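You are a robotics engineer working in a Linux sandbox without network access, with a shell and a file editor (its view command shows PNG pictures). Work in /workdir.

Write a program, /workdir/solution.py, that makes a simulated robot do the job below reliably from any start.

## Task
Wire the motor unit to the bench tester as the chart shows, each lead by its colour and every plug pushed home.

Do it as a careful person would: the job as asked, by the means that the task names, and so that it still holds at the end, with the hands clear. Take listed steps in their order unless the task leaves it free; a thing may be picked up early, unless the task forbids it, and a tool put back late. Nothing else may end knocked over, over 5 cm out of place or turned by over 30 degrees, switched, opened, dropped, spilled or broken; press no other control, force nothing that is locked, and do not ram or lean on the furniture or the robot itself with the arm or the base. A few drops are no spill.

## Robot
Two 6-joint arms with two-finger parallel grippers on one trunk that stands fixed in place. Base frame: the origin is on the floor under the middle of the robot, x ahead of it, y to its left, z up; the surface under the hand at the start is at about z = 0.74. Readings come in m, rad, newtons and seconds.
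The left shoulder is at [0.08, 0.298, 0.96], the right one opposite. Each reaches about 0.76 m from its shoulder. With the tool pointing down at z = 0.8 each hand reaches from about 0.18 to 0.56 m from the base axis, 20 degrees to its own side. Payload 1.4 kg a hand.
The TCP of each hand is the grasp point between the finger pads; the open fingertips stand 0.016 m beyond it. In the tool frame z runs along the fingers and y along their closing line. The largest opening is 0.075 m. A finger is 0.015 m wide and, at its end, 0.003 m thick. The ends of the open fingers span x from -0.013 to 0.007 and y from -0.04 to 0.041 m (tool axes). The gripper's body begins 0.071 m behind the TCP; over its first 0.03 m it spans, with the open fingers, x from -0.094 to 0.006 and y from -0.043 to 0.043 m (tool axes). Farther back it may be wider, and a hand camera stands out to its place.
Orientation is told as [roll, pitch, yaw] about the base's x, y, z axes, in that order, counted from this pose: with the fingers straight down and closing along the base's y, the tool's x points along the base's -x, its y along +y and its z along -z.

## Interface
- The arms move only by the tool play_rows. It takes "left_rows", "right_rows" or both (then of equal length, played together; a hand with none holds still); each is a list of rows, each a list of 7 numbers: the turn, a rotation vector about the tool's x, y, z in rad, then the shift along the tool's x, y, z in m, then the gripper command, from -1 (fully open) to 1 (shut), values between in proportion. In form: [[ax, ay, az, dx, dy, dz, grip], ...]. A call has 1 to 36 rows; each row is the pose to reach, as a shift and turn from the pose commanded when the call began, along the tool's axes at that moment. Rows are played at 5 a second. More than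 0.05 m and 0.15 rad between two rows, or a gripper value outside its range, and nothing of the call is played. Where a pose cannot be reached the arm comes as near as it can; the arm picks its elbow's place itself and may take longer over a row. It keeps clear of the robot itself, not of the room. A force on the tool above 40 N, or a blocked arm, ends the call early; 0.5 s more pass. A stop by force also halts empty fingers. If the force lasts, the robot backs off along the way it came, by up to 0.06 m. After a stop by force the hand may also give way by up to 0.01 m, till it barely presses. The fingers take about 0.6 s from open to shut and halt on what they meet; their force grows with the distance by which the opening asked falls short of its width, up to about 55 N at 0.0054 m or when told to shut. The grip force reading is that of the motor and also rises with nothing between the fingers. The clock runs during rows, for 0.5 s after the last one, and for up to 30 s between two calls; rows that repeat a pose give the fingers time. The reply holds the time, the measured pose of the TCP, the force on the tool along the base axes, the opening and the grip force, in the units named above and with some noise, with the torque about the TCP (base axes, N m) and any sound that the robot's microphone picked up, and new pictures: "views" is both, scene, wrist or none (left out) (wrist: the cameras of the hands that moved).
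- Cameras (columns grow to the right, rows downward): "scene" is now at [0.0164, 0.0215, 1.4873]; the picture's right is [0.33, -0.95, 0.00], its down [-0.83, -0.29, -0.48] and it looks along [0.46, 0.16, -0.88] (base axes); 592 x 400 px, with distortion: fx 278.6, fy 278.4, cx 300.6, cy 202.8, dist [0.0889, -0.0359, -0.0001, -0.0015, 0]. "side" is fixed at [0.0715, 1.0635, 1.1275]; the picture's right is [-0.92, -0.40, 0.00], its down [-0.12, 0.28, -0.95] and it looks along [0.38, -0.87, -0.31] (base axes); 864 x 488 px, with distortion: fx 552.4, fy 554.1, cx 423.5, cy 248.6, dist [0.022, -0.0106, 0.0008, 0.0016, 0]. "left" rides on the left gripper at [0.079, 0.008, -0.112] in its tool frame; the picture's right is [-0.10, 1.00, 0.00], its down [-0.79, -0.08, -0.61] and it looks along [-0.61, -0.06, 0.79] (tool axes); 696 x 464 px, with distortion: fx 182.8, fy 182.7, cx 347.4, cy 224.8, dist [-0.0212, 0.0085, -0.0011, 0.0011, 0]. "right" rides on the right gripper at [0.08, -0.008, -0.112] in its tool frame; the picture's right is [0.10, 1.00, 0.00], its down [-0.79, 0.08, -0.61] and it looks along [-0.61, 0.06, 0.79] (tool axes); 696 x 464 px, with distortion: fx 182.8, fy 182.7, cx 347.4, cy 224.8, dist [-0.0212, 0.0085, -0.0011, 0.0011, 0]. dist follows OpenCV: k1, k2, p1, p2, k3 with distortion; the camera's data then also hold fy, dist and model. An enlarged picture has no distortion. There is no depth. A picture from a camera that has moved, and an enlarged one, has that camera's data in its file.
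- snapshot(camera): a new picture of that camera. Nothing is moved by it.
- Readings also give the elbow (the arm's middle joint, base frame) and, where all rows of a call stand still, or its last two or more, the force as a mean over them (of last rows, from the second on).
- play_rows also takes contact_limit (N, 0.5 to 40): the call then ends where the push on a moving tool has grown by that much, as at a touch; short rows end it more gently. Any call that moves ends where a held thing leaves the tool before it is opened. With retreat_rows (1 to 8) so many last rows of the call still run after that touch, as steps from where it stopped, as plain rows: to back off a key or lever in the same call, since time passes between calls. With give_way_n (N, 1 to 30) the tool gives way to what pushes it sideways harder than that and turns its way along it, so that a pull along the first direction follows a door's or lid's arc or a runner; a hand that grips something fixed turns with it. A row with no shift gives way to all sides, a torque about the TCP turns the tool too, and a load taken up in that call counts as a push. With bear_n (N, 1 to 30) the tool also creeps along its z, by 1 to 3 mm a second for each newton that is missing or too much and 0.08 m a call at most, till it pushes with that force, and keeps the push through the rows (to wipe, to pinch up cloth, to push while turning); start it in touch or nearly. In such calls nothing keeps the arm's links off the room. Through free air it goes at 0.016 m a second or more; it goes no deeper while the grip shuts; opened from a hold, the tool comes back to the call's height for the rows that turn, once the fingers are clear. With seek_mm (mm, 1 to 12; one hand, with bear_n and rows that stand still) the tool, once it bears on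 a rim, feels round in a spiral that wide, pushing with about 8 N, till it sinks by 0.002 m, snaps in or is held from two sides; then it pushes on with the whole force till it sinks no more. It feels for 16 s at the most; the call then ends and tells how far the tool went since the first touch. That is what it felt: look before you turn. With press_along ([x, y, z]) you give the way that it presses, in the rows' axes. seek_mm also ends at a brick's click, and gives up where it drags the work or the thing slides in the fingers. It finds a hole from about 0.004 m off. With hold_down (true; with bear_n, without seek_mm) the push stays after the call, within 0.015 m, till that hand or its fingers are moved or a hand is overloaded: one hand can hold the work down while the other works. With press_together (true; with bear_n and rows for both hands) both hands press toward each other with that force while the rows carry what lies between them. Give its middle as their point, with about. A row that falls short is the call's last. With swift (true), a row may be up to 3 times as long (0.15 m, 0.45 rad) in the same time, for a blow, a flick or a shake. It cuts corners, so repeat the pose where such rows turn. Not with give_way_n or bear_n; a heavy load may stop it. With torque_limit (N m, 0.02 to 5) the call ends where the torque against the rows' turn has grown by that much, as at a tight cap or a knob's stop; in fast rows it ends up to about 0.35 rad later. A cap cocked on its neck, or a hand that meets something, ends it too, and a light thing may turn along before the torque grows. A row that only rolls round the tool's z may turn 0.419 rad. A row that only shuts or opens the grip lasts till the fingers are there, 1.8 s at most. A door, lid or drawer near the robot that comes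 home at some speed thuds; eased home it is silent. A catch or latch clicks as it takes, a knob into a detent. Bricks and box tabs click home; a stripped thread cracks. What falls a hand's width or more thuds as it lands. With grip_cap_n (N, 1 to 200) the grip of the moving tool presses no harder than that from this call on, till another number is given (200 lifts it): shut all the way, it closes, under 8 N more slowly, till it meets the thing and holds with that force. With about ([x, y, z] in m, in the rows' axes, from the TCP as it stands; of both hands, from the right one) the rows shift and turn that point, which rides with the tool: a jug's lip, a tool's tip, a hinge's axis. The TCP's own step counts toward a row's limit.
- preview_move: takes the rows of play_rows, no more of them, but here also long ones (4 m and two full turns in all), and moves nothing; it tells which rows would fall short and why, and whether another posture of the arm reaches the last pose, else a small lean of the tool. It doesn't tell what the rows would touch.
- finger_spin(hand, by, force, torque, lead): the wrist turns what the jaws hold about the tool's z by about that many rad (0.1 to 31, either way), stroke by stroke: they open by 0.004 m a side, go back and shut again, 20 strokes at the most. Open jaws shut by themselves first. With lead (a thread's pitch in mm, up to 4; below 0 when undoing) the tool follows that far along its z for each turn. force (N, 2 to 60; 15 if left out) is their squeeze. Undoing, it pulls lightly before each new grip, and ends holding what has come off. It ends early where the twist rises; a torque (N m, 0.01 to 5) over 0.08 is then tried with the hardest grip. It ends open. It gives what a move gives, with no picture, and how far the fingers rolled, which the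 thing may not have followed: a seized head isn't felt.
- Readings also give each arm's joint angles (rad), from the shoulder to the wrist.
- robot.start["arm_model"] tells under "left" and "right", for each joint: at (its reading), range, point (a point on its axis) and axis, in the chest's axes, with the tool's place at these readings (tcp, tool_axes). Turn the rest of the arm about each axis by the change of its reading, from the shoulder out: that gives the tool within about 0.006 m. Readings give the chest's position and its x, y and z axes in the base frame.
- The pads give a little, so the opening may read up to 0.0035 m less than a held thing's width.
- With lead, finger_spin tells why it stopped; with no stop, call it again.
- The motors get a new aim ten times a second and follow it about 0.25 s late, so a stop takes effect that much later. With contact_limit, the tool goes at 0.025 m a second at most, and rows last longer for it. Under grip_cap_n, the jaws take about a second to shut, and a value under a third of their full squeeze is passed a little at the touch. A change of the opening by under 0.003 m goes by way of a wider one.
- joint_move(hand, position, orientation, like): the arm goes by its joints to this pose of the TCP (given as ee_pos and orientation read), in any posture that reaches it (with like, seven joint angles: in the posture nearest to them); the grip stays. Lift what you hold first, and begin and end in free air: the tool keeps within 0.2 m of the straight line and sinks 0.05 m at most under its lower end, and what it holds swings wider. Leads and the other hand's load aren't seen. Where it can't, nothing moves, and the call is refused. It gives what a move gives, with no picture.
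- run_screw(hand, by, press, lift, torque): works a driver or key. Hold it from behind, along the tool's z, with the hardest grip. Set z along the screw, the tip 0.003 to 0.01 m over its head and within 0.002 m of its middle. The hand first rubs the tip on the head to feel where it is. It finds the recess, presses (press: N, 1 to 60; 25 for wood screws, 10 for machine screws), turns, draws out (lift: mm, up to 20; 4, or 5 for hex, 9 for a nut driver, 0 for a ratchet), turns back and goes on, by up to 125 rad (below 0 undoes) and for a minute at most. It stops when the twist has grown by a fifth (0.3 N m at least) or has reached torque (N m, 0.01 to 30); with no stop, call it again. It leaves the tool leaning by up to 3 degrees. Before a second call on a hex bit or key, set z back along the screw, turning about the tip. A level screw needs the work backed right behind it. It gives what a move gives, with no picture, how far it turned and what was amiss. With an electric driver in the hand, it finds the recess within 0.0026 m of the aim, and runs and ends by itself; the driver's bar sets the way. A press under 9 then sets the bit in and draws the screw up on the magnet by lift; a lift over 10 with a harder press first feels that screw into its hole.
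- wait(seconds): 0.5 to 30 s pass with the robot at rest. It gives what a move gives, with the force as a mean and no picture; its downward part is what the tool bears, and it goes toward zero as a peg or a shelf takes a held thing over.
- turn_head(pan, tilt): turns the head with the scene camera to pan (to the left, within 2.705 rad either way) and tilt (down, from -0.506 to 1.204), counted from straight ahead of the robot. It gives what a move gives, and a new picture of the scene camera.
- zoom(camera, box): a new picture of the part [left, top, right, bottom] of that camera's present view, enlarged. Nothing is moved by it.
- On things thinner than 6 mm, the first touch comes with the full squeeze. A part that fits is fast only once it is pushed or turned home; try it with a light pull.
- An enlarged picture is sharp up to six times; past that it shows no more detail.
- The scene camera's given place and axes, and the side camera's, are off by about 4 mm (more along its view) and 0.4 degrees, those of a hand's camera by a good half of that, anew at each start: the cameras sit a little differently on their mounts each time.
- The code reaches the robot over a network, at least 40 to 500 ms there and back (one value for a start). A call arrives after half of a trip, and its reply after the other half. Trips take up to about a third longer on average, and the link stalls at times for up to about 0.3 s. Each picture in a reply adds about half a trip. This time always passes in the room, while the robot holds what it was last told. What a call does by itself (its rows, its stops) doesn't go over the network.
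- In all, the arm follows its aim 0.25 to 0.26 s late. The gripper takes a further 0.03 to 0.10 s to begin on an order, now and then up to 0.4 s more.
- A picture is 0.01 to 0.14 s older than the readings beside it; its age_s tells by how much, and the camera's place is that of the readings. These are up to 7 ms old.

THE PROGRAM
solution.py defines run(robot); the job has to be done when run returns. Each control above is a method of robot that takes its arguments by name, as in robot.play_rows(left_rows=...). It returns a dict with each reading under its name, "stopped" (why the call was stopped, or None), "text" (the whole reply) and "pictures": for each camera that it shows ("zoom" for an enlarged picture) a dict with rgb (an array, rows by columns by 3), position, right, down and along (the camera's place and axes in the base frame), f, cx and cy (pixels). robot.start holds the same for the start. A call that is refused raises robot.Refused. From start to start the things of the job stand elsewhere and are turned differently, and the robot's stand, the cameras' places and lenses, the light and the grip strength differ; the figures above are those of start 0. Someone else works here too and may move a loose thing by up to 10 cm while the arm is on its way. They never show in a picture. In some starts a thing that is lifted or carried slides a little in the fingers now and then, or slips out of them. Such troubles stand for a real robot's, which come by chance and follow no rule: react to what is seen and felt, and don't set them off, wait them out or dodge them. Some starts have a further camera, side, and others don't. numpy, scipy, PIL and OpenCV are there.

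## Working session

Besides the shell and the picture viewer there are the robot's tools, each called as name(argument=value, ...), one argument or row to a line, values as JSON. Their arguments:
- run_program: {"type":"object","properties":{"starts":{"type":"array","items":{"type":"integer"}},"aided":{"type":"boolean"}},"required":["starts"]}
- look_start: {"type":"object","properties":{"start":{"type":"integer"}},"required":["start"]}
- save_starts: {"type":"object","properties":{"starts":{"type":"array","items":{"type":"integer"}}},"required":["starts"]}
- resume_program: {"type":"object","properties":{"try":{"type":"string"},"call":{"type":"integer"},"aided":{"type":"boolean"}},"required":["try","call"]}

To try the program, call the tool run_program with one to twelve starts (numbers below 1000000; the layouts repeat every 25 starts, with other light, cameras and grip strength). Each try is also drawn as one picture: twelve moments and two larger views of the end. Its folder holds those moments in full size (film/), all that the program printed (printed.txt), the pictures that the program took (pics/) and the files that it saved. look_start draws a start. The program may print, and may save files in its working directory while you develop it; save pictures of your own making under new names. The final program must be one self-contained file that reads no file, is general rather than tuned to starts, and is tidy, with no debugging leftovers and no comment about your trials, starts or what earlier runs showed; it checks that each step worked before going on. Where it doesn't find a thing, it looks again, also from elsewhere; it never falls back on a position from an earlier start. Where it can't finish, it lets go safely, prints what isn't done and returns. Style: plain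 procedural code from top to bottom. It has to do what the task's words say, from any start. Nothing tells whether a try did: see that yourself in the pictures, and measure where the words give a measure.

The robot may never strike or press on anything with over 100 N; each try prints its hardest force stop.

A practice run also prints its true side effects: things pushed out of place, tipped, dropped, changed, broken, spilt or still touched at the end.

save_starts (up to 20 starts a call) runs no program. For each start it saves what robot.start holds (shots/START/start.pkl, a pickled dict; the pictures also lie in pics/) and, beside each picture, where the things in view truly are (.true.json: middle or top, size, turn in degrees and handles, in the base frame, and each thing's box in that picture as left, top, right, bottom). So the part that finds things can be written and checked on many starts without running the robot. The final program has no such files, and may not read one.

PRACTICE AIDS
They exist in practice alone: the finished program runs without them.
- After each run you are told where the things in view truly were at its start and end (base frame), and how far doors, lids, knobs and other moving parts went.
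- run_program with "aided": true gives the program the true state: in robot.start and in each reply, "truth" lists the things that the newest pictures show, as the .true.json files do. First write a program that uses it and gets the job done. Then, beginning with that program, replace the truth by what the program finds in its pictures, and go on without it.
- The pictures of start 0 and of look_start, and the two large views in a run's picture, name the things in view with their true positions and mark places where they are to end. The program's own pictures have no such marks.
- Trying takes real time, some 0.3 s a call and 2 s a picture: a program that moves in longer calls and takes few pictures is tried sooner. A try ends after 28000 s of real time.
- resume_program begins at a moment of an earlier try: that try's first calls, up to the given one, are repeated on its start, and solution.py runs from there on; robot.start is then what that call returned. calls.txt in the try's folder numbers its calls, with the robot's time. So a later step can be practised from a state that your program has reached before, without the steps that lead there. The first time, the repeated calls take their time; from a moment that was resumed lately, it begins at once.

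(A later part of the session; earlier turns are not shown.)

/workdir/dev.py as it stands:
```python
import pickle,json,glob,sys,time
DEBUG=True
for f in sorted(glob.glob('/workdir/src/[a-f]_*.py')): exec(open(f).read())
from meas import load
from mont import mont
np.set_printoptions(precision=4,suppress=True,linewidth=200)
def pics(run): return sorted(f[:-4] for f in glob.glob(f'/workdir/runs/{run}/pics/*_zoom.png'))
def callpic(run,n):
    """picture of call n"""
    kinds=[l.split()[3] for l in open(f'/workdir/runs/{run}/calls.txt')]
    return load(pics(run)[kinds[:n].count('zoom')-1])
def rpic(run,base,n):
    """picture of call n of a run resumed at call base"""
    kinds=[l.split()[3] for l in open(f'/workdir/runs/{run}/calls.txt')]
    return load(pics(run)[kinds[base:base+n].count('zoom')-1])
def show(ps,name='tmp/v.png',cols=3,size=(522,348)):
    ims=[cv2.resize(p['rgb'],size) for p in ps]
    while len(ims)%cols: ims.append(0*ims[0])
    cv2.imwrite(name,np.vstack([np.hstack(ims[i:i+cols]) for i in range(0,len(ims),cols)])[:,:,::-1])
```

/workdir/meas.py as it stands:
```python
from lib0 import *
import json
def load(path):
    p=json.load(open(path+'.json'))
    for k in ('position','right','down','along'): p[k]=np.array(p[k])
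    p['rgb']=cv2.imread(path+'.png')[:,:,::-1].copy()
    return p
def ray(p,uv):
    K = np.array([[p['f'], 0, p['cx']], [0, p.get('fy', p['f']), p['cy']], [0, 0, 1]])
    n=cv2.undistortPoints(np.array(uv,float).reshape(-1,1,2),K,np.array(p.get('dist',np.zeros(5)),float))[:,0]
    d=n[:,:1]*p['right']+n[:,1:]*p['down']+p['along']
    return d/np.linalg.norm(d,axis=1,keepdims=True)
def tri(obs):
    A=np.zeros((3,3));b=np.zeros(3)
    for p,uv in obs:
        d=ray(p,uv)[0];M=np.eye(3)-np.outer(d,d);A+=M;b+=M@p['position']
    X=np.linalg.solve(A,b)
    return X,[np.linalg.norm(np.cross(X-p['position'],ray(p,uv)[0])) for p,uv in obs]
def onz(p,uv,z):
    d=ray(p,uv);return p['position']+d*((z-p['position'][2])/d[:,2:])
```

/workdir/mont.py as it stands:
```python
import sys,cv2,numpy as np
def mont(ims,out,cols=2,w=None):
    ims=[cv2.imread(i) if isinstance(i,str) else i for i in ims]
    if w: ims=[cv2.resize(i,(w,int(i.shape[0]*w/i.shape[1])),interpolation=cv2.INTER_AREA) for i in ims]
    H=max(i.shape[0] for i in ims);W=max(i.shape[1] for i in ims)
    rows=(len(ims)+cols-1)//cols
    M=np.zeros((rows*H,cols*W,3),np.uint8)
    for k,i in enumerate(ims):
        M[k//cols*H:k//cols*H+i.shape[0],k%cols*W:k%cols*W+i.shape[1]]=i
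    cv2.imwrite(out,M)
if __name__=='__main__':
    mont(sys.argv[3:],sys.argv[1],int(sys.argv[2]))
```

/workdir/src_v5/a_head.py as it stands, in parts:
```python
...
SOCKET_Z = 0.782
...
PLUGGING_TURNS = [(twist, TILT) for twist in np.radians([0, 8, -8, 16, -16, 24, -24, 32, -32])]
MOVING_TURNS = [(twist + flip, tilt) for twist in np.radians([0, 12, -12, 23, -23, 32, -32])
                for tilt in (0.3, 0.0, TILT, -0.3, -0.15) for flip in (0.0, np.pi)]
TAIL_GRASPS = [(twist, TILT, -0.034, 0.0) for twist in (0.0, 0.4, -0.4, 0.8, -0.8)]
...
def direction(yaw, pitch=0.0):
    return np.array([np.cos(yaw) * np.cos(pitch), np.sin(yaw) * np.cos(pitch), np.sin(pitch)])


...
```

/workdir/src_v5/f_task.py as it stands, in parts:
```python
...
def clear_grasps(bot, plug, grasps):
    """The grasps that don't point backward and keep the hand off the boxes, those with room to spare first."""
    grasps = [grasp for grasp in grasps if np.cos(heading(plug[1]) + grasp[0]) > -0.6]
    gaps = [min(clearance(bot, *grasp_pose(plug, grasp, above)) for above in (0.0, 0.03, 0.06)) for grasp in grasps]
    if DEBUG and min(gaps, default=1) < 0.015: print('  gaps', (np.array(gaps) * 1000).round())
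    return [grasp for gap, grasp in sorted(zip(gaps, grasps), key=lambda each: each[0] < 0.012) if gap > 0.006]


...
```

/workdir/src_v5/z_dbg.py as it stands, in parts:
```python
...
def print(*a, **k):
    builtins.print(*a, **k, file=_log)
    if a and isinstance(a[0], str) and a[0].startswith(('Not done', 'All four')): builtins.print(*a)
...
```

```bash
cd /workdir && python3 summ.py 034; for s in 1016 1041; do echo ---- $s; grep -v "face \|held \|tip \[" runs/034_start$s/log.txt | cut -c1-200 | grep -n "===\|found\|check\|Not" | tail -n 32;  tail -n 14 runs/034_start$s/log.txt | cut -c1-400; done
```

```text
034_start1005 <Tb 27s stopped*1> Tb5 Mb4 Mg4 Tg5 My4 Mr4 Tr4 <Ty 323s CLEAR> Ty4 | min -0.4 OK
034_start1016 <Mb 10s stopped*1> <Tb 34s stopped*1> Tb5 Mb4 Mg1(153s stopped*1 room*1 NOSNAP) Mg4 Tg4 My4 <Mr 301s stopped*1> Mr4 Tr4 | min 0.1 low plug is not home in socket 4 from the left of the tester
034_start1026 <Tg 24s stopped*1> Tg6 Mg5 <Mb 102s Fz11> Mb4 Tb5 My4 Mr4 Tr4 Ty4 | min -0.0 OK
034_start1027 <Tb 25s CLEAR> Mb4 Tb4 Mg4 Tg4 My4 Mr4 Tr4 <Ty 326s CLEAR> Ty4 | min 0.0 OK
034_start1029 <Mb 9s rehover> <Tb 30s CLEAR> Mb4 Tb4 <Mr 131s aside> Tr4 Mr4 Mg4 My4 Tg4 Ty4(361s room*3) | min -0.3 OK
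034_start1032 <Mb 10s stopped*1> <Tb 27s stopped*1 rehover> Tb4 Mb4 Mg4 Tg6 My4 Mr6 Tr4 <Ty 332s CLEAR> Ty4 | min 0.1 OK
034_start1034 <Mb 9s Fz11> Tb4 Mb4 Mg4 Tg4 My4 Mr3 Tr4 <Ty 291s CLEAR> Ty5 | min -0.2 OK
034_start1035 <Mb 9s Fz11> Tb4 Mb4 Mg6 Tg6 My5 Mr7 Tr5 <Ty 318s CLEAR> Ty5 | min -0.4 OK
034_start1037 <Mb 9s stopped*1> Tb4 Mb4 <Mg 94s Fz12> Mg4 Tg6 My4 Mr5 Tr4 <Ty 302s CLEAR> <Ty 328s Fz11> Ty4 | min -0.2 OK
034_start1041 Tb4 Mb4 <Mg 114s Fz10> <Tg 129s stopped*1> Mg3 Tg4 My3 Mr4 Tr4 | min -0.6 low plug is not home in socket 4 from the left of the tester
034_start1092 <Mb 9s Fz11> Tb4 Mb4 Mg8(119s MISS) Tg5 My3(204s fit0.51) <Mr 230s Fz13> Mr3 Tr4 <Ty 309s CLEAR short> Ty4 | min 0.4 OK
034_start2013 Tb5 Mb4 Mg6(129s fit0.55) Tg4 My4 Mr6 Tr4 Ty5 | min -0.6 OK
---- 1016
510:=== 396 s tester yellow try 11 None left
512:=== 396 s tester yellow try 11 None left
514:=== 396 s tester yellow try 11 CABLE dist 0.073 left
517:=== 396 s tester yellow try 11 CABLE dist 0.083 left
520:=== 396 s tester yellow try 11 CABLE dist 0.064 left
523:=== 396 s tester yellow try 11 CABLE dist 0.119 left
525:=== 396 s tester yellow try 11 CABLE dist 0.130 left
527:  #224 found tester yellow [ 0.4222 -0.2519  0.7475] -71.0 clutter 0.0
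528:=== 396 s tester yellow try 12  right
530:=== 396 s tester yellow try 12 None right
532:=== 396 s tester yellow try 12 None right
534:=== 396 s tester yellow try 12 CABLE dist 0.074 right
537:=== 396 s tester yellow try 12 CABLE dist 0.083 right
540:=== 396 s tester yellow try 12 CABLE dist 0.064 right
543:=== 396 s tester yellow try 12 CABLE dist 0.119 right
545:=== 396 s tester yellow try 12 CABLE dist 0.130 right
547:=== 396 s tester yellow try 12 None left
549:=== 396 s tester yellow try 12 None left
551:=== 396 s tester yellow try 12 CABLE dist 0.074 left
554:=== 396 s tester yellow try 12 CABLE dist 0.083 left
557:=== 396 s tester yellow try 12 CABLE dist 0.064 left
560:=== 396 s tester yellow try 12 CABLE dist 0.119 left
562:=== 396 s tester yellow try 12 CABLE dist 0.130 left
564:  #225 check motor unit green home [ 0.2 -0.2  0. ] 0.91
565:check motor unit yellow home [ 0.1 -0.   0. ] 0.84
566:check motor unit blue home [0.3 0.  0. ] 0.89
567:check motor unit red home [0.3 0.3 0. ] 0.85
568:  #226 check tester blue home [ 0.3 -0.   0. ] 0.91
569:check tester green home [ 0.1  0.1 -0. ] 0.9
570:check tester red home [ 0.1 -0.1  0. ] 0.88
571:check tester yellow out [0. 0. 0.] 0.0
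572:Not done: the yellow plug is not home in socket 4 from the left of the tester
 0. 0. 0. 0.]
=== 396 s tester yellow try 12 CABLE dist 0.119 left
  gaps [0. 0. 0. 0. 0. 0. 0. 0. 0. 0. 0. 0. 0. 0. 0. 0. 0. 0. 0. 0. 0. 0. 0. 0. 0. 0. 0. 0. 0. 0. 0. 0. 0. 1. 0. 0. 0. 0. 0. 0. 0. 0. 0. 0. 0. 0. 0. 0. 0. 0. 0. 0. 0. 0. 0. 0. 0. 0. 0. 0.]
=== 396 s tester yellow try 12 CABLE dist 0.130 left
  gaps [0. 0. 0. 0. 0. 0. 0. 0. 0. 0. 0. 0. 0. 0. 0. 0. 0. 0. 0. 0. 0. 0. 0. 0. 0. 0. 0. 0. 0. 0. 0. 0. 0. 0. 0. 0. 0. 0. 0. 0. 0. 0. 0. 0. 0. 0. 0. 0. 0. 0. 0. 0. 0. 0. 0. 0. 0. 0. 0. 0.]
  #225 check motor unit green home [ 0.2 -0.2  0. ] 0.91
check motor unit yellow home [ 0.1 -0.   0. ] 0.84
check motor unit blue home [0.3 0.  0. ] 0.89
check motor unit red home [0.3 0.3 0. ] 0.85
  #226 check tester blue home [ 0.3 -0.   0. ] 0.91
check tester green home [ 0.1  0.1 -0. ] 0.9
check tester red home [ 0.1 -0.1  0. ] 0.88
check tester yellow out [0. 0. 0.] 0.0
Not done: the yellow plug is not home in socket 4 from the left of the tester
---- 1041
495:=== 341 s tester yellow try 11 None left
497:=== 341 s tester yellow try 11 None left
499:=== 341 s tester yellow try 11 CABLE dist 0.075 left
502:=== 341 s tester yellow try 11 CABLE dist 0.122 left
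504:=== 341 s tester yellow try 11 CABLE dist 0.054 left
506:=== 341 s tester yellow try 11 CABLE dist 0.100 left
508:=== 341 s tester yellow try 11 CABLE dist 0.130 left
510:  #215 found tester yellow [ 0.4166 -0.2417  0.7475] -69.0 clutter 0.0
511:=== 341 s tester yellow try 12  right
513:=== 341 s tester yellow try 12 None right
515:=== 341 s tester yellow try 12 None right
517:=== 341 s tester yellow try 12 CABLE dist 0.075 right
520:=== 341 s tester yellow try 12 CABLE dist 0.122 right
522:=== 341 s tester yellow try 12 CABLE dist 0.054 right
524:=== 341 s tester yellow try 12 CABLE dist 0.100 right
526:=== 341 s tester yellow try 12 CABLE dist 0.130 right
528:=== 341 s tester yellow try 12 None left
530:=== 341 s tester yellow try 12 None left
532:=== 341 s tester yellow try 12 CABLE dist 0.075 left
535:=== 341 s tester yellow try 12 CABLE dist 0.122 left
537:=== 341 s tester yellow try 12 CABLE dist 0.054 left
539:=== 341 s tester yellow try 12 CABLE dist 0.100 left
541:=== 341 s tester yellow try 12 CABLE dist 0.130 left
543:  #216 check motor unit green home [0.5 0.5 0. ] 0.89
544:check motor unit yellow home [0.2 0.1 0. ] 0.88
545:check motor unit blue home [0.8 0.3 0. ] 0.91
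546:check motor unit red home [0.6 0.7 0. ] 0.9
547:  #217 check tester blue home [0.5 0.1 0. ] 0.89
548:check tester green home [-0.6  0.  -0. ] 0.89
549:check tester red home [ 0.3 -0.1  0. ] 0.88
550:check tester yellow out [0. 0. 0.] 0.0
551:Not done: the yellow plug is not home in socket 4 from the left of the tester
  gaps [0. 0. 0. 0. 0. 0. 0. 0. 0. 0. 0. 0. 0. 0. 0. 0. 0. 0. 0. 0. 0. 0. 0. 0. 0. 0. 0. 0. 0. 0. 0. 0. 0. 0. 0. 0. 0. 0. 0. 0. 0. 0. 0. 0. 0. 0. 0. 0. 0. 0. 0. 0. 0. 0. 0. 0. 0. 0. 0. 0. 0. 0. 0. 0. 0.]
=== 341 s tester yellow try 12 CABLE dist 0.100 left
  gaps [0. 0. 0. 0. 0. 0. 0. 0. 0. 0. 0. 0. 0. 0. 0. 0. 0. 0. 0. 0. 0. 0. 0. 0. 0. 0. 0. 0. 0. 0. 0. 0. 0. 0. 0. 0. 0. 0. 0. 0. 0. 0. 0. 0. 0. 0. 0. 0. 0. 0. 0. 0. 0. 0. 0. 0. 0. 0. 0. 0. 0. 0. 2. 0. 0.]
=== 341 s tester yellow try 12 CABLE dist 0.130 left
  gaps [0. 0. 0. 0. 0. 0. 0. 0. 0. 0. 0. 0. 0. 0. 0. 0. 0. 0. 0. 0. 0. 0. 0. 0. 0. 0. 0. 0. 0. 0. 0. 0. 0. 0. 0. 0. 0. 0. 0. 0. 0. 0. 0. 0. 0. 0. 0. 0. 0. 0. 0. 0. 0. 0. 0. 0. 0. 1. 0. 0.]
  #216 check motor unit green home [0.5 0.5 0. ] 0.89
check motor unit yellow home [0.2 0.1 0. ] 0.88
check motor unit blue home [0.8 0.3 0. ] 0.91
check motor unit red home [0.6 0.7 0. ] 0.9
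  #217 check tester blue home [0.5 0.1 0. ] 0.89
check tester green home [-0.6  0.  -0. ] 0.89
check tester red home [ 0.3 -0.1  0. ] 0.88
check tester yellow out [0. 0. 0.] 0.0
Not done: the yellow plug is not home in socket 4 from the left of the tester
```

View /workdir/runs/034_start1016/film.png

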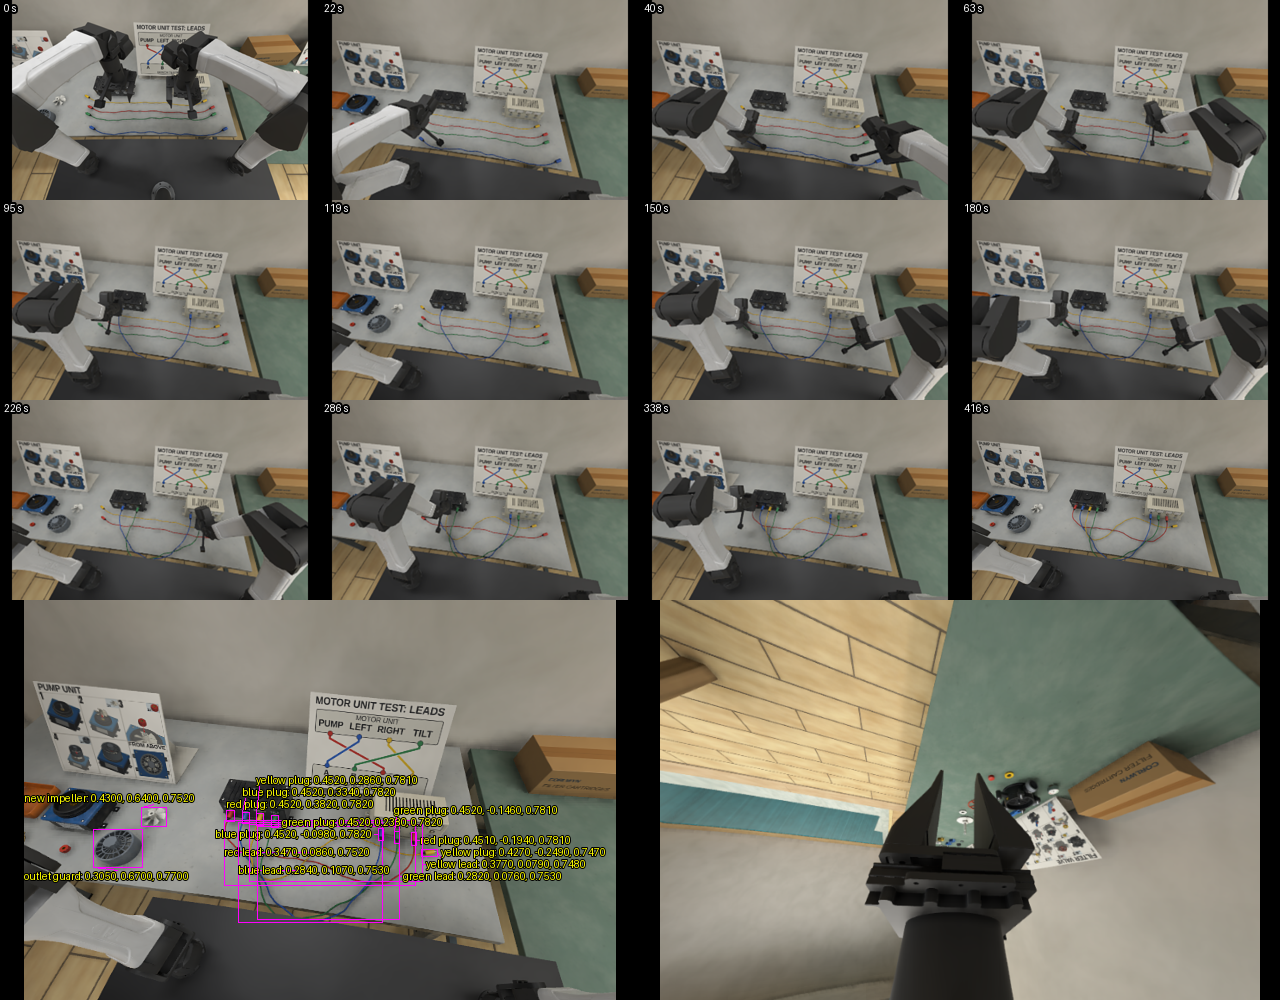

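```bash
cd /workdir && for r in 030_start1041 024_start1016; do echo --- $r; grep -A4 "found tester yellow" runs/$r/log.txt | grep -v gaps | cut -c1-150 | head -12; grep "grasp is" runs/$r/log.txt | tail -3; done; cat > tmp/g1.py <<'E'
exec(open('dev.py').read())
DEBUG=False
def mk(ins):
    T={'face':(np.array([0.461,-0.17,SOCKET_Z]),np.eye(3)),'height':0.112}
    M={'face':(np.array([0.461,0.31,SOCKET_Z]),np.eye(3)),'height':0.088}
    return {'boxes':{'t':T,'m':M},'jobs':[{'state':'home','box':T,'socket':k} for k in ins]}
for plug in [((0.428,-0.264),-64),((0.422,-0.252),-71),((0.4166,-0.2417),-69)]:
    p=(np.array([*plug[0],0.7475]),direction(np.radians(plug[1])))
    for ins in ([],[0,1],[0,1,2]):
        bot=mk(ins)
        out=[]
        for nm,gr in (('plug',[(a,b,0.001,0) for a,b in PLUGGING_TURNS]),('move',[(a,b,0.001,0) for a,b in MOVING_TURNS]),('tail',TAIL_GRASPS)):
            g=clear_grasps(bot,p,gr); out.append((nm,[(round(np.degrees(x[0])),round(x[1],2)) for x in g][:5]))
        print(plug,ins,out)
E
python3 tmp/g1.py; python3 - <<'E'
exec(open('/workdir/dev.py').read())
ps=[load(pics(r)[-3]) for r in ('034_start1016','034_start1041')]
show(ps,cols=2,size=(780,527))
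E
```

```text
--- 030_start1041
  #196 found tester yellow [ 0.4168 -0.2438  0.7474] -71.0 clutter 0.0
=== 355 s tester yellow try 1  right
=== 355 s tester yellow try 1 None right
--
  #209 found tester yellow [ 0.406  -0.2454  0.7474] -95.0 clutter 0.0
=== 381 s tester yellow try 2  right
=== 381 s tester yellow try 2 None right
--
  #226 found tester yellow [ 0.3536 -0.3592  0.7475] -54.0 clutter 0.0
=== 411 s tester yellow try 3  right
  grasp is right [0.    0.75  0.001 0.   ]
  #230   hover [  7.9 -12.3  -3.6] 0.0
  grasp is right [-0.443  0.    -0.038  0.001]
  grasp is right [-0.209 -0.3    0.001  0.   ]
  grasp is right [0.    0.75  0.001 0.   ]
--- 024_start1016
  #205 found tester yellow [ 0.4207 -0.2516  0.7475] -70.0 clutter 0.0
=== 387 s tester yellow try 1  right
=== 387 s tester yellow try 1 None right
--
  #213 found tester yellow [ 0.4205 -0.2515  0.7475] -70.0 clutter 0.0
=== 404 s tester yellow try 2  right
=== 404 s tester yellow try 2 None right
--
  #229 found tester yellow [ 0.3439 -0.3868  0.7475] -62.0 clutter 0.0
=== 437 s tester yellow try 3  right
  grasp is right [0.    0.75  0.001 0.   ]
  #233   hover [ 1.5  1.9 -1.6] 0.0
  grasp is right [-0.777 -0.3   -0.036  0.002]
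  grasp is right [-0.398 -0.3   -0.037  0.002]
  grasp is right [0.    0.75  0.001 0.   ]
((0.428, -0.264), -64) [] [('plug', []), ('move', []), ('tail', [(46, np.float64(0.75))])]
((0.428, -0.264), -64) [0, 1] [('plug', []), ('move', []), ('tail', [(46, np.float64(0.75))])]
((0.428, -0.264), -64) [0, 1, 2] [('plug', []), ('move', []), ('tail', [(46, np.float64(0.75))])]
((0.422, -0.252), -71) [] [('plug', []), ('move', [(192, -0.3)]), ('tail', [(46, np.float64(0.75))])]
((0.422, -0.252), -71) [0, 1] [('plug', []), ('move', [(192, -0.3)]), ('tail', [(46, np.float64(0.75))])]
((0.422, -0.252), -71) [0, 1, 2] [('plug', []), ('move', []), ('tail', [])]
((0.4166, -0.2417), -69) [] [('plug', []), ('move', [(192, -0.3), (180, -0.3), (192, -0.15)]), ('tail', [(46, np.float64(0.75)), (0, np.float64(0.75)), (23, np.float64(0.75)), (-23, np.float64(0.75))])]
((0.4166, -0.2417), -69) [0, 1] [('plug', []), ('move', [(192, -0.3), (192, -0.15)]), ('tail', [(46, np.float64(0.75)), (23, np.float64(0.75))])]
((0.4166, -0.2417), -69) [0, 1, 2] [('plug', []), ('move', []), ('tail', [])]
```

View /workdir/tmp/v.png

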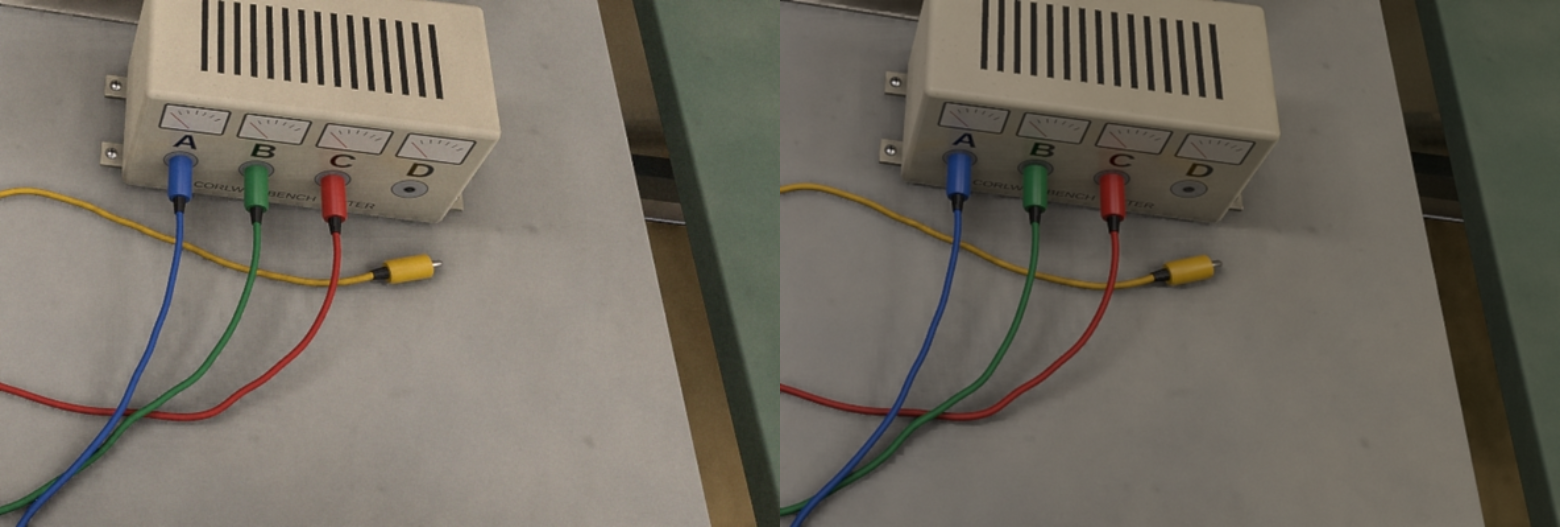

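```bash
cd /workdir && ls runs | tail -n 75 | tr '\n' ' '; echo; cat ed.py; for r in runs/02[5789]_*; do echo $r; tail -n 2 $r/log.txt | cut -c1-150; done; grep -B1 "grasp is" runs/03[04]_*/log.txt runs/026_*/log.txt| grep -c CABLE; cat summ.py; sed -n '/^# ----.*taking a plug/,/^# ----.*plugging it in/p' src/f_task.py | grep -n DEBUG | cut -c1-330; grep -n "TURNS\|GRASP" src/*.py | cut -c1-140
```

```text
022_start1020 022_start1021 022_start1022 022_start1023 023_start1005 023_start1016 023_start1017 024_start1005 024_start1016 024_start1017 025_start1017 026_start1024 026_start1025 026_start1026 026_start1027 026_start1028 026_start1029 026_start1030 026_start1031 026_start1032 026_start1033 026_start1034 026_start1042 027_start1042 028_start1017 029_start1017 030_start1035 030_start1036 030_start1037 030_start1038 030_start1039 030_start1040 030_start1041 030_start1043 030_start1055 030_start1067 030_start1092 030_start1117 031_start2000 031_start2001 031_start2002 031_start2003 031_start2004 031_start2005 031_start2019 031_start2020 031_start2021 031_start2022 031_start2023 031_start2024 032_start2006 032_start2007 032_start2008 032_start2009 032_start2010 032_start2011 032_start2012 032_start2013 032_start2014 032_start2015 032_start2016 032_start2017 033_start2013 034_start1005 034_start1016 034_start1026 034_start1027 034_start1029 034_start1032 034_start1034 034_start1035 034_start1037 034_start1041 034_start1092 034_start2013 
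def sub(f,a,b):
    f='/workdir/src/'+f
    t=open(f).read(); assert t.count(a)==1,(f,a,t.count(a)); open(f,'w').write(t.replace(a,b))
def between(f,start,end,new):
    f='/workdir/src/'+f
    t=open(f).read(); assert t.count(start)==1,(start,t.count(start)); i=t.index(start); j=t.index(end,i); open(f,'w').write(t[:i]+new+t[j:])
runs/025_start1017
  #4   #5   #6   #7   #8   #10   #11   #12   #13   #14   #16   #17   #18   #19   #20   #22   #23   #24   #25   #26 Not done: nothing is wired: the soc
runs/027_start1042
check tester yellow home [ 0.7 -0.2  0. ] 0.85
All four leads are wired as the chart shows.
runs/028_start1017
check tester yellow home [ 0.1 -0.2  0. ] 0.87
Not done: the yellow plug is not home in socket 3 from the left of the motor unit
runs/029_start1017
check tester yellow home [-0.  -0.2  0. ] 0.83
Not done: the red plug is not home in socket 1 from the left of the motor unit
0
import sys,glob,re
for run in sorted(sum([glob.glob(f'/workdir/runs/{a}*') for a in sys.argv[1:]],[])):
    try: t=open(run+'/log.txt').read()
    except OSError: print(run,'no log');continue
    out=[]
    for part in t.split('=== ')[1:]:
        m=re.match(r'(\d+) s (motor unit|tester) (\w+) try (\d+) (.*)',part.split('\n')[0])
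        tag=m[2][0].upper()+m[3][0]; carry=m[5].startswith('carry')
        ev=''
        if 'grasp is' not in part and not carry: continue
        if 'None' in m[5]: ev+=' CLEAR'
        if 'CABLE' in m[5]: ev+=' CABLE'+''.join(re.findall(r'dist (\S+)',m[5]))+' WRONG'*('WRONG' in part)
        if 'aside' in part: ev+=' aside'
        if 'hover []' in part: ev+=' nohover'
        w=re.search(r'width ([\d.]+)',part)
        if w and not 0.012<float(w[1])<0.0135: ev+=' w'+w[1]
        fz=[float(x) for x in re.findall(r'grasp .* F \[.*, (\S+)\]',part)]
        if fz and max(fz)>10: ev+=f' Fz{max(fz):.0f}'
        ev+=' MISS'*part.count('MISS')
        for k in('pop','thud','stopped','room','proud'):
            if k in part: ev+=f' {k}*{part.count(k)}'
        if re.search(r'play_rows.*short',part): ev+=' short'
        if part.count('grasp is')>1: ev+=' rehover'
        if 'joint_move' in part: ev+=' JM'
        if carry and 'home heard: snap' not in part: ev+=' NOSNAP'
        fits=[float(x) for x in re.findall(r'held .* fit ([\d.]+)',part)]
        if fits and min(fits)<0.6: ev+=f' fit{min(fits)}'
        faces=[int(x) for x in re.findall(r'face (\d+) of',part)]
        if faces and min(faces)<26: ev+=f' face{min(faces)}'
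        if carry: out.append(f"{tag}{part.count('tip [')}{'('+m[1]+'s'+ev+')' if ev else ''}")
        elif ev: out.append(f"<{tag} {m[1]}s{ev}>")
    offs=[float(x) for x in re.findall(r'check .* home \[ *(\S+)',t)]
    print(run.split('/')[-1],' '.join(out),'| min',min(offs,default=None),t.strip().split('\n')[-1][-60:].replace('All four leads are wired as the chart shows.','OK'))
60:    if DEBUG and min(gaps, default=1) < 0.015: print('  gaps', (np.array(gaps) * 1000).round())
84:            if DEBUG: print('  hover', ((centre + rise - plug[0]) * 1000).round(1), round(height - plug[0][2], 3))
87:    if DEBUG: print('  hover []')
96:            if DEBUG: print('  grasp is', hand, np.round(grasp, 3))
109:    if DEBUG: print('  pinch', bot['now'][hand + '_force'], wrong)
121:    if DEBUG: print('  tips', (error * 1000).round(1), (bot['mount_error'][hand] * 1000).round(1), 'aside' * (grasp[3] != 0))
130:        if DEBUG: print('  grasp', ((grasp_pose(plug, grasp)[0] - place) @ frame_along(axis) * 1000).round(1), np.degrees([heading(axis), np.arcsin(axis[2])]).round(1), 'fit', round(fit, 2), 'F', bot['now'][hand + '_force'])
212:        if DEBUG: print('=== %.0f s' % bot['now']['time'], job['name'], job['colour'], 'try', job['tries'], {'plug in': '', 'move': 'None', 'drag': 'CABLE dist %.3f' % np.hypot(*grasps[2][2:])}[purpose], hand)
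223:        if DEBUG: print('  width', bot['now'][hand + '_grip_width'], bot['now'][hand + '_grip_force'], bot['now'][hand + '_force'], 'WRONG' * (not held))
245:            if DEBUG: print('  lay at', spot[0], np.degrees(heading(spot[1])).round(), part)
src/a_head.py:64:PLUGGING_TURNS = [(twist, TILT) for twist in np.radians([0, 8, -8, 16, -16, 24, -24, 32, -32])]
src/a_head.py:65:MOVING_TURNS = [(twist + flip, tilt) for twist in np.radians([0, 12, -12, 23, -23, 32, -32])
src/a_head.py:67:TAIL_GRASPS = [(twist, TILT, -0.034, 0.0) for twist in (0.0, 0.4, -0.4, 0.8, -0.8)]
src/a_head.py:68:SQUARE_GRASP = (0.0, TILT, 0.001, 0.0)
src/f_task.py:54:                      for twist, tilt in MOVING_TURNS])
src/f_task.py:143:    is_held = holds_cable(bot, hand, colour) if grasp in TAIL_GRASPS else holds_barrel(bot, hand)
src/f_task.py:187:        cramped = clearance(bot, *grasp_pose(spot, SQUARE_GRASP)) < 0.02
src/f_task.py:199:    ways = [(job['hand'], 'plug in', barrel_grasps(pic, plug, PLUGGING_TURNS))] if failures < 2 else []
src/f_task.py:201:        ways += [(hand, 'move', barrel_grasps(pic, plug, MOVING_TURNS))] if failures < 3 else []
src/f_task.py:202:        ways += [(hand, 'move', TAIL_GRASPS)] if failures < 4 else []
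src/f_task.py:381:    plug = hover(bot, hand, job['colour'], job['seen'], SQUARE_GRASP)
src/f_task.py:382:    held = plug and take_hold(bot, hand, job['colour'], plug, SQUARE_GRASP)
```

```bash
cd /workdir && python3 summ.py 023 024 027 028 029 026_start1042 | cut -c1-520; grep -n "CABLE" -A14 runs/028_start1017/log.txt | grep -v gaps | grep -A12 "grasp is" | cut -c1-170 | head -70; python3 - <<'E'
exec(open('/workdir/dev.py').read())
ps=[load(pics(r)[-2]) for r in ('028_start1017','029_start1017','023_start1017')]
show(ps,cols=3,size=(522,352))
E
```

```text
023_start1005 <Tb 28s Fz10> Tb6 Mb4 <Tg 120s Fz12> Mg4 Tg6 My4 Mr4 Tr4 <Ty 329s CABLE w0.0> <Ty 353s CABLE w0.0018 stopped*1> Ty4(398s face25) | min -0.1 OK
023_start1016 <Mb 10s stopped*1> <Tb 34s stopped*1> Tb5 Mb4 <Mg 123s stopped*1> Mg4 Tg5 My4 <Mr 274s Fz12> Mr4 Tr4 | min -1.0 low plug is not home in socket 4 from the left of the tester
023_start1017 <Mb 9s stopped*1> Tb8(44s MISS) Mb4 Mg1(147s room*1 NOSNAP) Mg5 Tg4 <Mr 244s CABLE w0.0018> <My 273s CABLE w0.0> <My 296s CABLE w0.0> <My 319s CABLE w0.0003> <My 347s CABLE w0.0> <Mr 370s stopped*1> Mr4 Ty4 <Tr 457s aside> Tr4 <My 501s CABLE w0.0> <My 525s CABLE w0.0> <My 549s CABLE w0.0029 pop*1> <My 580s CABLE w0.0> Mb4 <My 647s CABLE w0.0> <My 670s CABLE w0.0026 pop*1> <My 702s CABLE w0.0> <My 725s CABLE w0.0> | min -1.5 plug is not home in socket 2 from the left of the motor unit
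024_start1005 <Tb 28s stopped*1> Tb5 Mb5 <Tg 122s stopped*1> Mg4 Tg6 My4 Mr4 Tr4 <Ty 333s CABLE0.032 WRONG w0.0> <Ty 358s CABLE0.038 w0.0019> Ty5 | min -0.5 OK
024_start1016 Tb4 Mb4 Mg1(150s room*1 NOSNAP) <Mg 171s Fz11> Mg4 Tg4 My4 Mr3 Tr4 <Ty 387s CABLE0.035 WRONG nohover w0.0306> <Ty 404s CABLE0.035 w0.0028> Ty4 | min -0.8 OK
024_start1017 <Mb 9s stopped*1> Tb4 Mb4 <Mg 102s Fz15> Mg5 Tg4 <My 196s aside w0.0306> My4 <Mr 270s CABLE0.031 w0.0022> Mr9(315s MISS) Tr4 Ty2(420s NOSNAP fit0.55) Ty4 | min -0.2 OK
026_start1042 <Mb 10s stopped*1> Tb4 Mb8(82s MISS) Mg4 Tg4 <My 226s stopped*1> My4 Mr3(293s fit0.51) Tr4 <Ty 369s CABLE0.038 WRONG w0.0> | min 0.4 low plug is not home in socket 4 from the left of the tester
027_start1042 <Ty 402s CLEAR short> Ty4 | min 0.4 OK
028_start1017 <Mr 439s CABLE0.125 WRONG w0.0032> <Mr 464s CABLE0.129 WRONG nohover w0.0312> <Mr 479s CABLE0.062 WRONG nohover w0.0312> <Mr 494s CABLE0.062 WRONG nohover w0.0312> <Ty 508s CLEAR w0.0024 pop*1 thud*1 stopped*1> <Ty 538s aside w0.0304 stopped*1> <Ty 559s aside> Ty4 <Mr 601s CABLE0.059 WRONG nohover w0.0312> <Mr 617s CABLE0.051 WRONG nohover w0.0312> <Mr 632s CABLE0.051 WRONG w0.003> <Mr 656s CLEAR w0.0026 pop*1 stopped*1> Tr4 <My 731s nohover w0.0306> <My 747s nohover w0.0306> <My 761s CLEAR aside pop*
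029_start1017 <Mr 439s CABLE0.121 WRONG w0.003> <Mr 464s CABLE0.131 WRONG w0.0> <Mr 487s CABLE0.124 WRONG nohover w0.031> <Mr 502s CABLE0.120 WRONG nohover w0.031> <Ty 517s CLEAR w0.0027> <Ty 541s CLEAR w0.0024 Fz13> <Ty 568s CLEAR w0.0026 stopped*1> <Ty 592s CLEAR w0.0306> <Mr 613s CABLE0.121 WRONG nohover w0.031> <Mr 630s CABLE0.122 WRONG w0.0027> <Mr 653s CABLE0.124 WRONG w0.0035> <Mr 677s CABLE0.037 WRONG w0.0024> <Ty 701s CLEAR w0.0029> <Ty 726s CABLE0.042 WRONG w0.0029> <Ty 750s CLEAR w0.0307 Fz11> <Ty 772s C
23-  grasp is left [-1.217  0.3    0.088  0.087]
24-  #11   hover [-12.6  -8.7 -13.2] 0.0
25-  #16   pinch [  4.9   3.  -10.4] [1.0, -1.1, 6.5] {'red': np.uint64(0), 'yellow': np.uint64(40), 'green': np.uint64(0), 'blue': np.uint64(0)}
26-  width 0.0032 55.9 [1.0, -1.1, 6.5] WRONG
27-  #20 found motor unit red [0.556  0.2428 0.7477] 120.0 clutter 0.041
28-=== 464 s motor unit red try 2  left
30-=== 464 s motor unit red try 2 None left
32-=== 464 s motor unit red try 2 None left
34:=== 464 s motor unit red try 2 CABLE dist 0.045 left
36:=== 464 s motor unit red try 2 CABLE dist 0.053 left
38:=== 464 s motor unit red try 2 CABLE dist 0.129 left
40- 37. 13. 72.  0.  2.]
41-  grasp is left [-0.994  0.3    0.084  0.097]
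42-  #24   hover [-12.1  -8.9 -13.6] 0.0
43-  hover [-12.4  -9.  -13.3] 0.015
44-  hover [-11.7  -8.8 -14. ] -0.015
45-  hover []
46-  width 0.0312 0.1 [-1.7, 0.4, 1.4] WRONG
47-  #28 found motor unit red [0.556  0.2428 0.7476] 120.0 clutter 0.043
48-=== 479 s motor unit red try 3 None left
50-=== 479 s motor unit red try 3 None left
52:=== 479 s motor unit red try 3 CABLE dist 0.045 left
54:=== 479 s motor unit red try 3 CABLE dist 0.053 left
56:=== 479 s motor unit red try 3 CABLE dist 0.062 left
58-  grasp is left [3.673 0.75  0.057 0.002]
59-  #32   hover [ -4.6 -15.6 -15.5] 0.0
60-  hover [ -7.7 -13.4 -12.3] 0.015
61-  hover [ -3.5 -16.6 -16.4] -0.015
62-  hover []
63-  width 0.0312 0.2 [0.0, 1.3, 1.6] WRONG
64-  #36 found motor unit red [0.556  0.2428 0.7476] 120.0 clutter 0.043
65-=== 494 s motor unit red try 4 None left
67:=== 494 s motor unit red try 4 CABLE dist 0.045 left
69:=== 494 s motor unit red try 4 CABLE dist 0.053 left
71:=== 494 s motor unit red try 4 CABLE dist 0.062 left
73-  grasp is left [3.879 0.75  0.058 0.001]
74-  #40   hover [ -8.7 -12.  -12.3] 0.015
75-  hover [ -3.5 -14.1 -16.6] -0.015
76-  hover []
77-  width 0.0312 0.0 [1.8, 1.6, -0.1] WRONG
78-  #44 found tester yellow [ 0.5333 -0.2558  0.7475] -46.0 clutter 0.087
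79-=== 508 s tester yellow try 1  right
81-=== 508 s tester yellow try 1 None right
83-=== 508 s tester yellow try 1 None right
85-  grasp is right [ 0.4    0.75  -0.034  0.   ]
--
141:=== 601 s motor unit red try 5 CABLE dist 0.059 left
143-  0.]
144-  grasp is left [3.413 0.75  0.054 0.004]
145-  #104   hover [-2.7 -2.7 -8. ] 0.0
146-  hover [-3.7 -3.4 -7.4] 0.015
147-  hover [-1.4 -1.7 -8.8] -0.015
148-  hover []
149-  width 0.0312 0.0 [0.0, -0.4, 3.2] WRONG
150-  #108 found motor unit red [0.537  0.2644 0.7475] -153.0 clutter 0.125
151-=== 617 s motor unit red try 6  left
153-=== 617 s motor unit red try 6 None left
155-=== 617 s motor unit red try 6 None left
--
157:=== 617 s motor unit red try 6 CABLE dist 0.051 left
159-  grasp is left [3.126 0.75  0.046 0.003]
160-  #112   hover [ -2.4  -4.4 -11.1] 0.0
161-  hover [ -1.4  -4.  -11.7] -0.015
162-  hover []
163-  width 0.0312 0.1 [-0.4, 0.1, 3.2] WRONG
164-  #116 found motor unit red [0.537  0.2644 0.7475] -153.0 clutter 0.124
165-=== 632 s motor unit red try 7 None left
167-=== 632 s motor unit red try 7 None left
169:=== 632 s motor unit red try 7 CABLE dist 0.051 left
171-  grasp is left [2.932 0.75  0.046 0.004]
```

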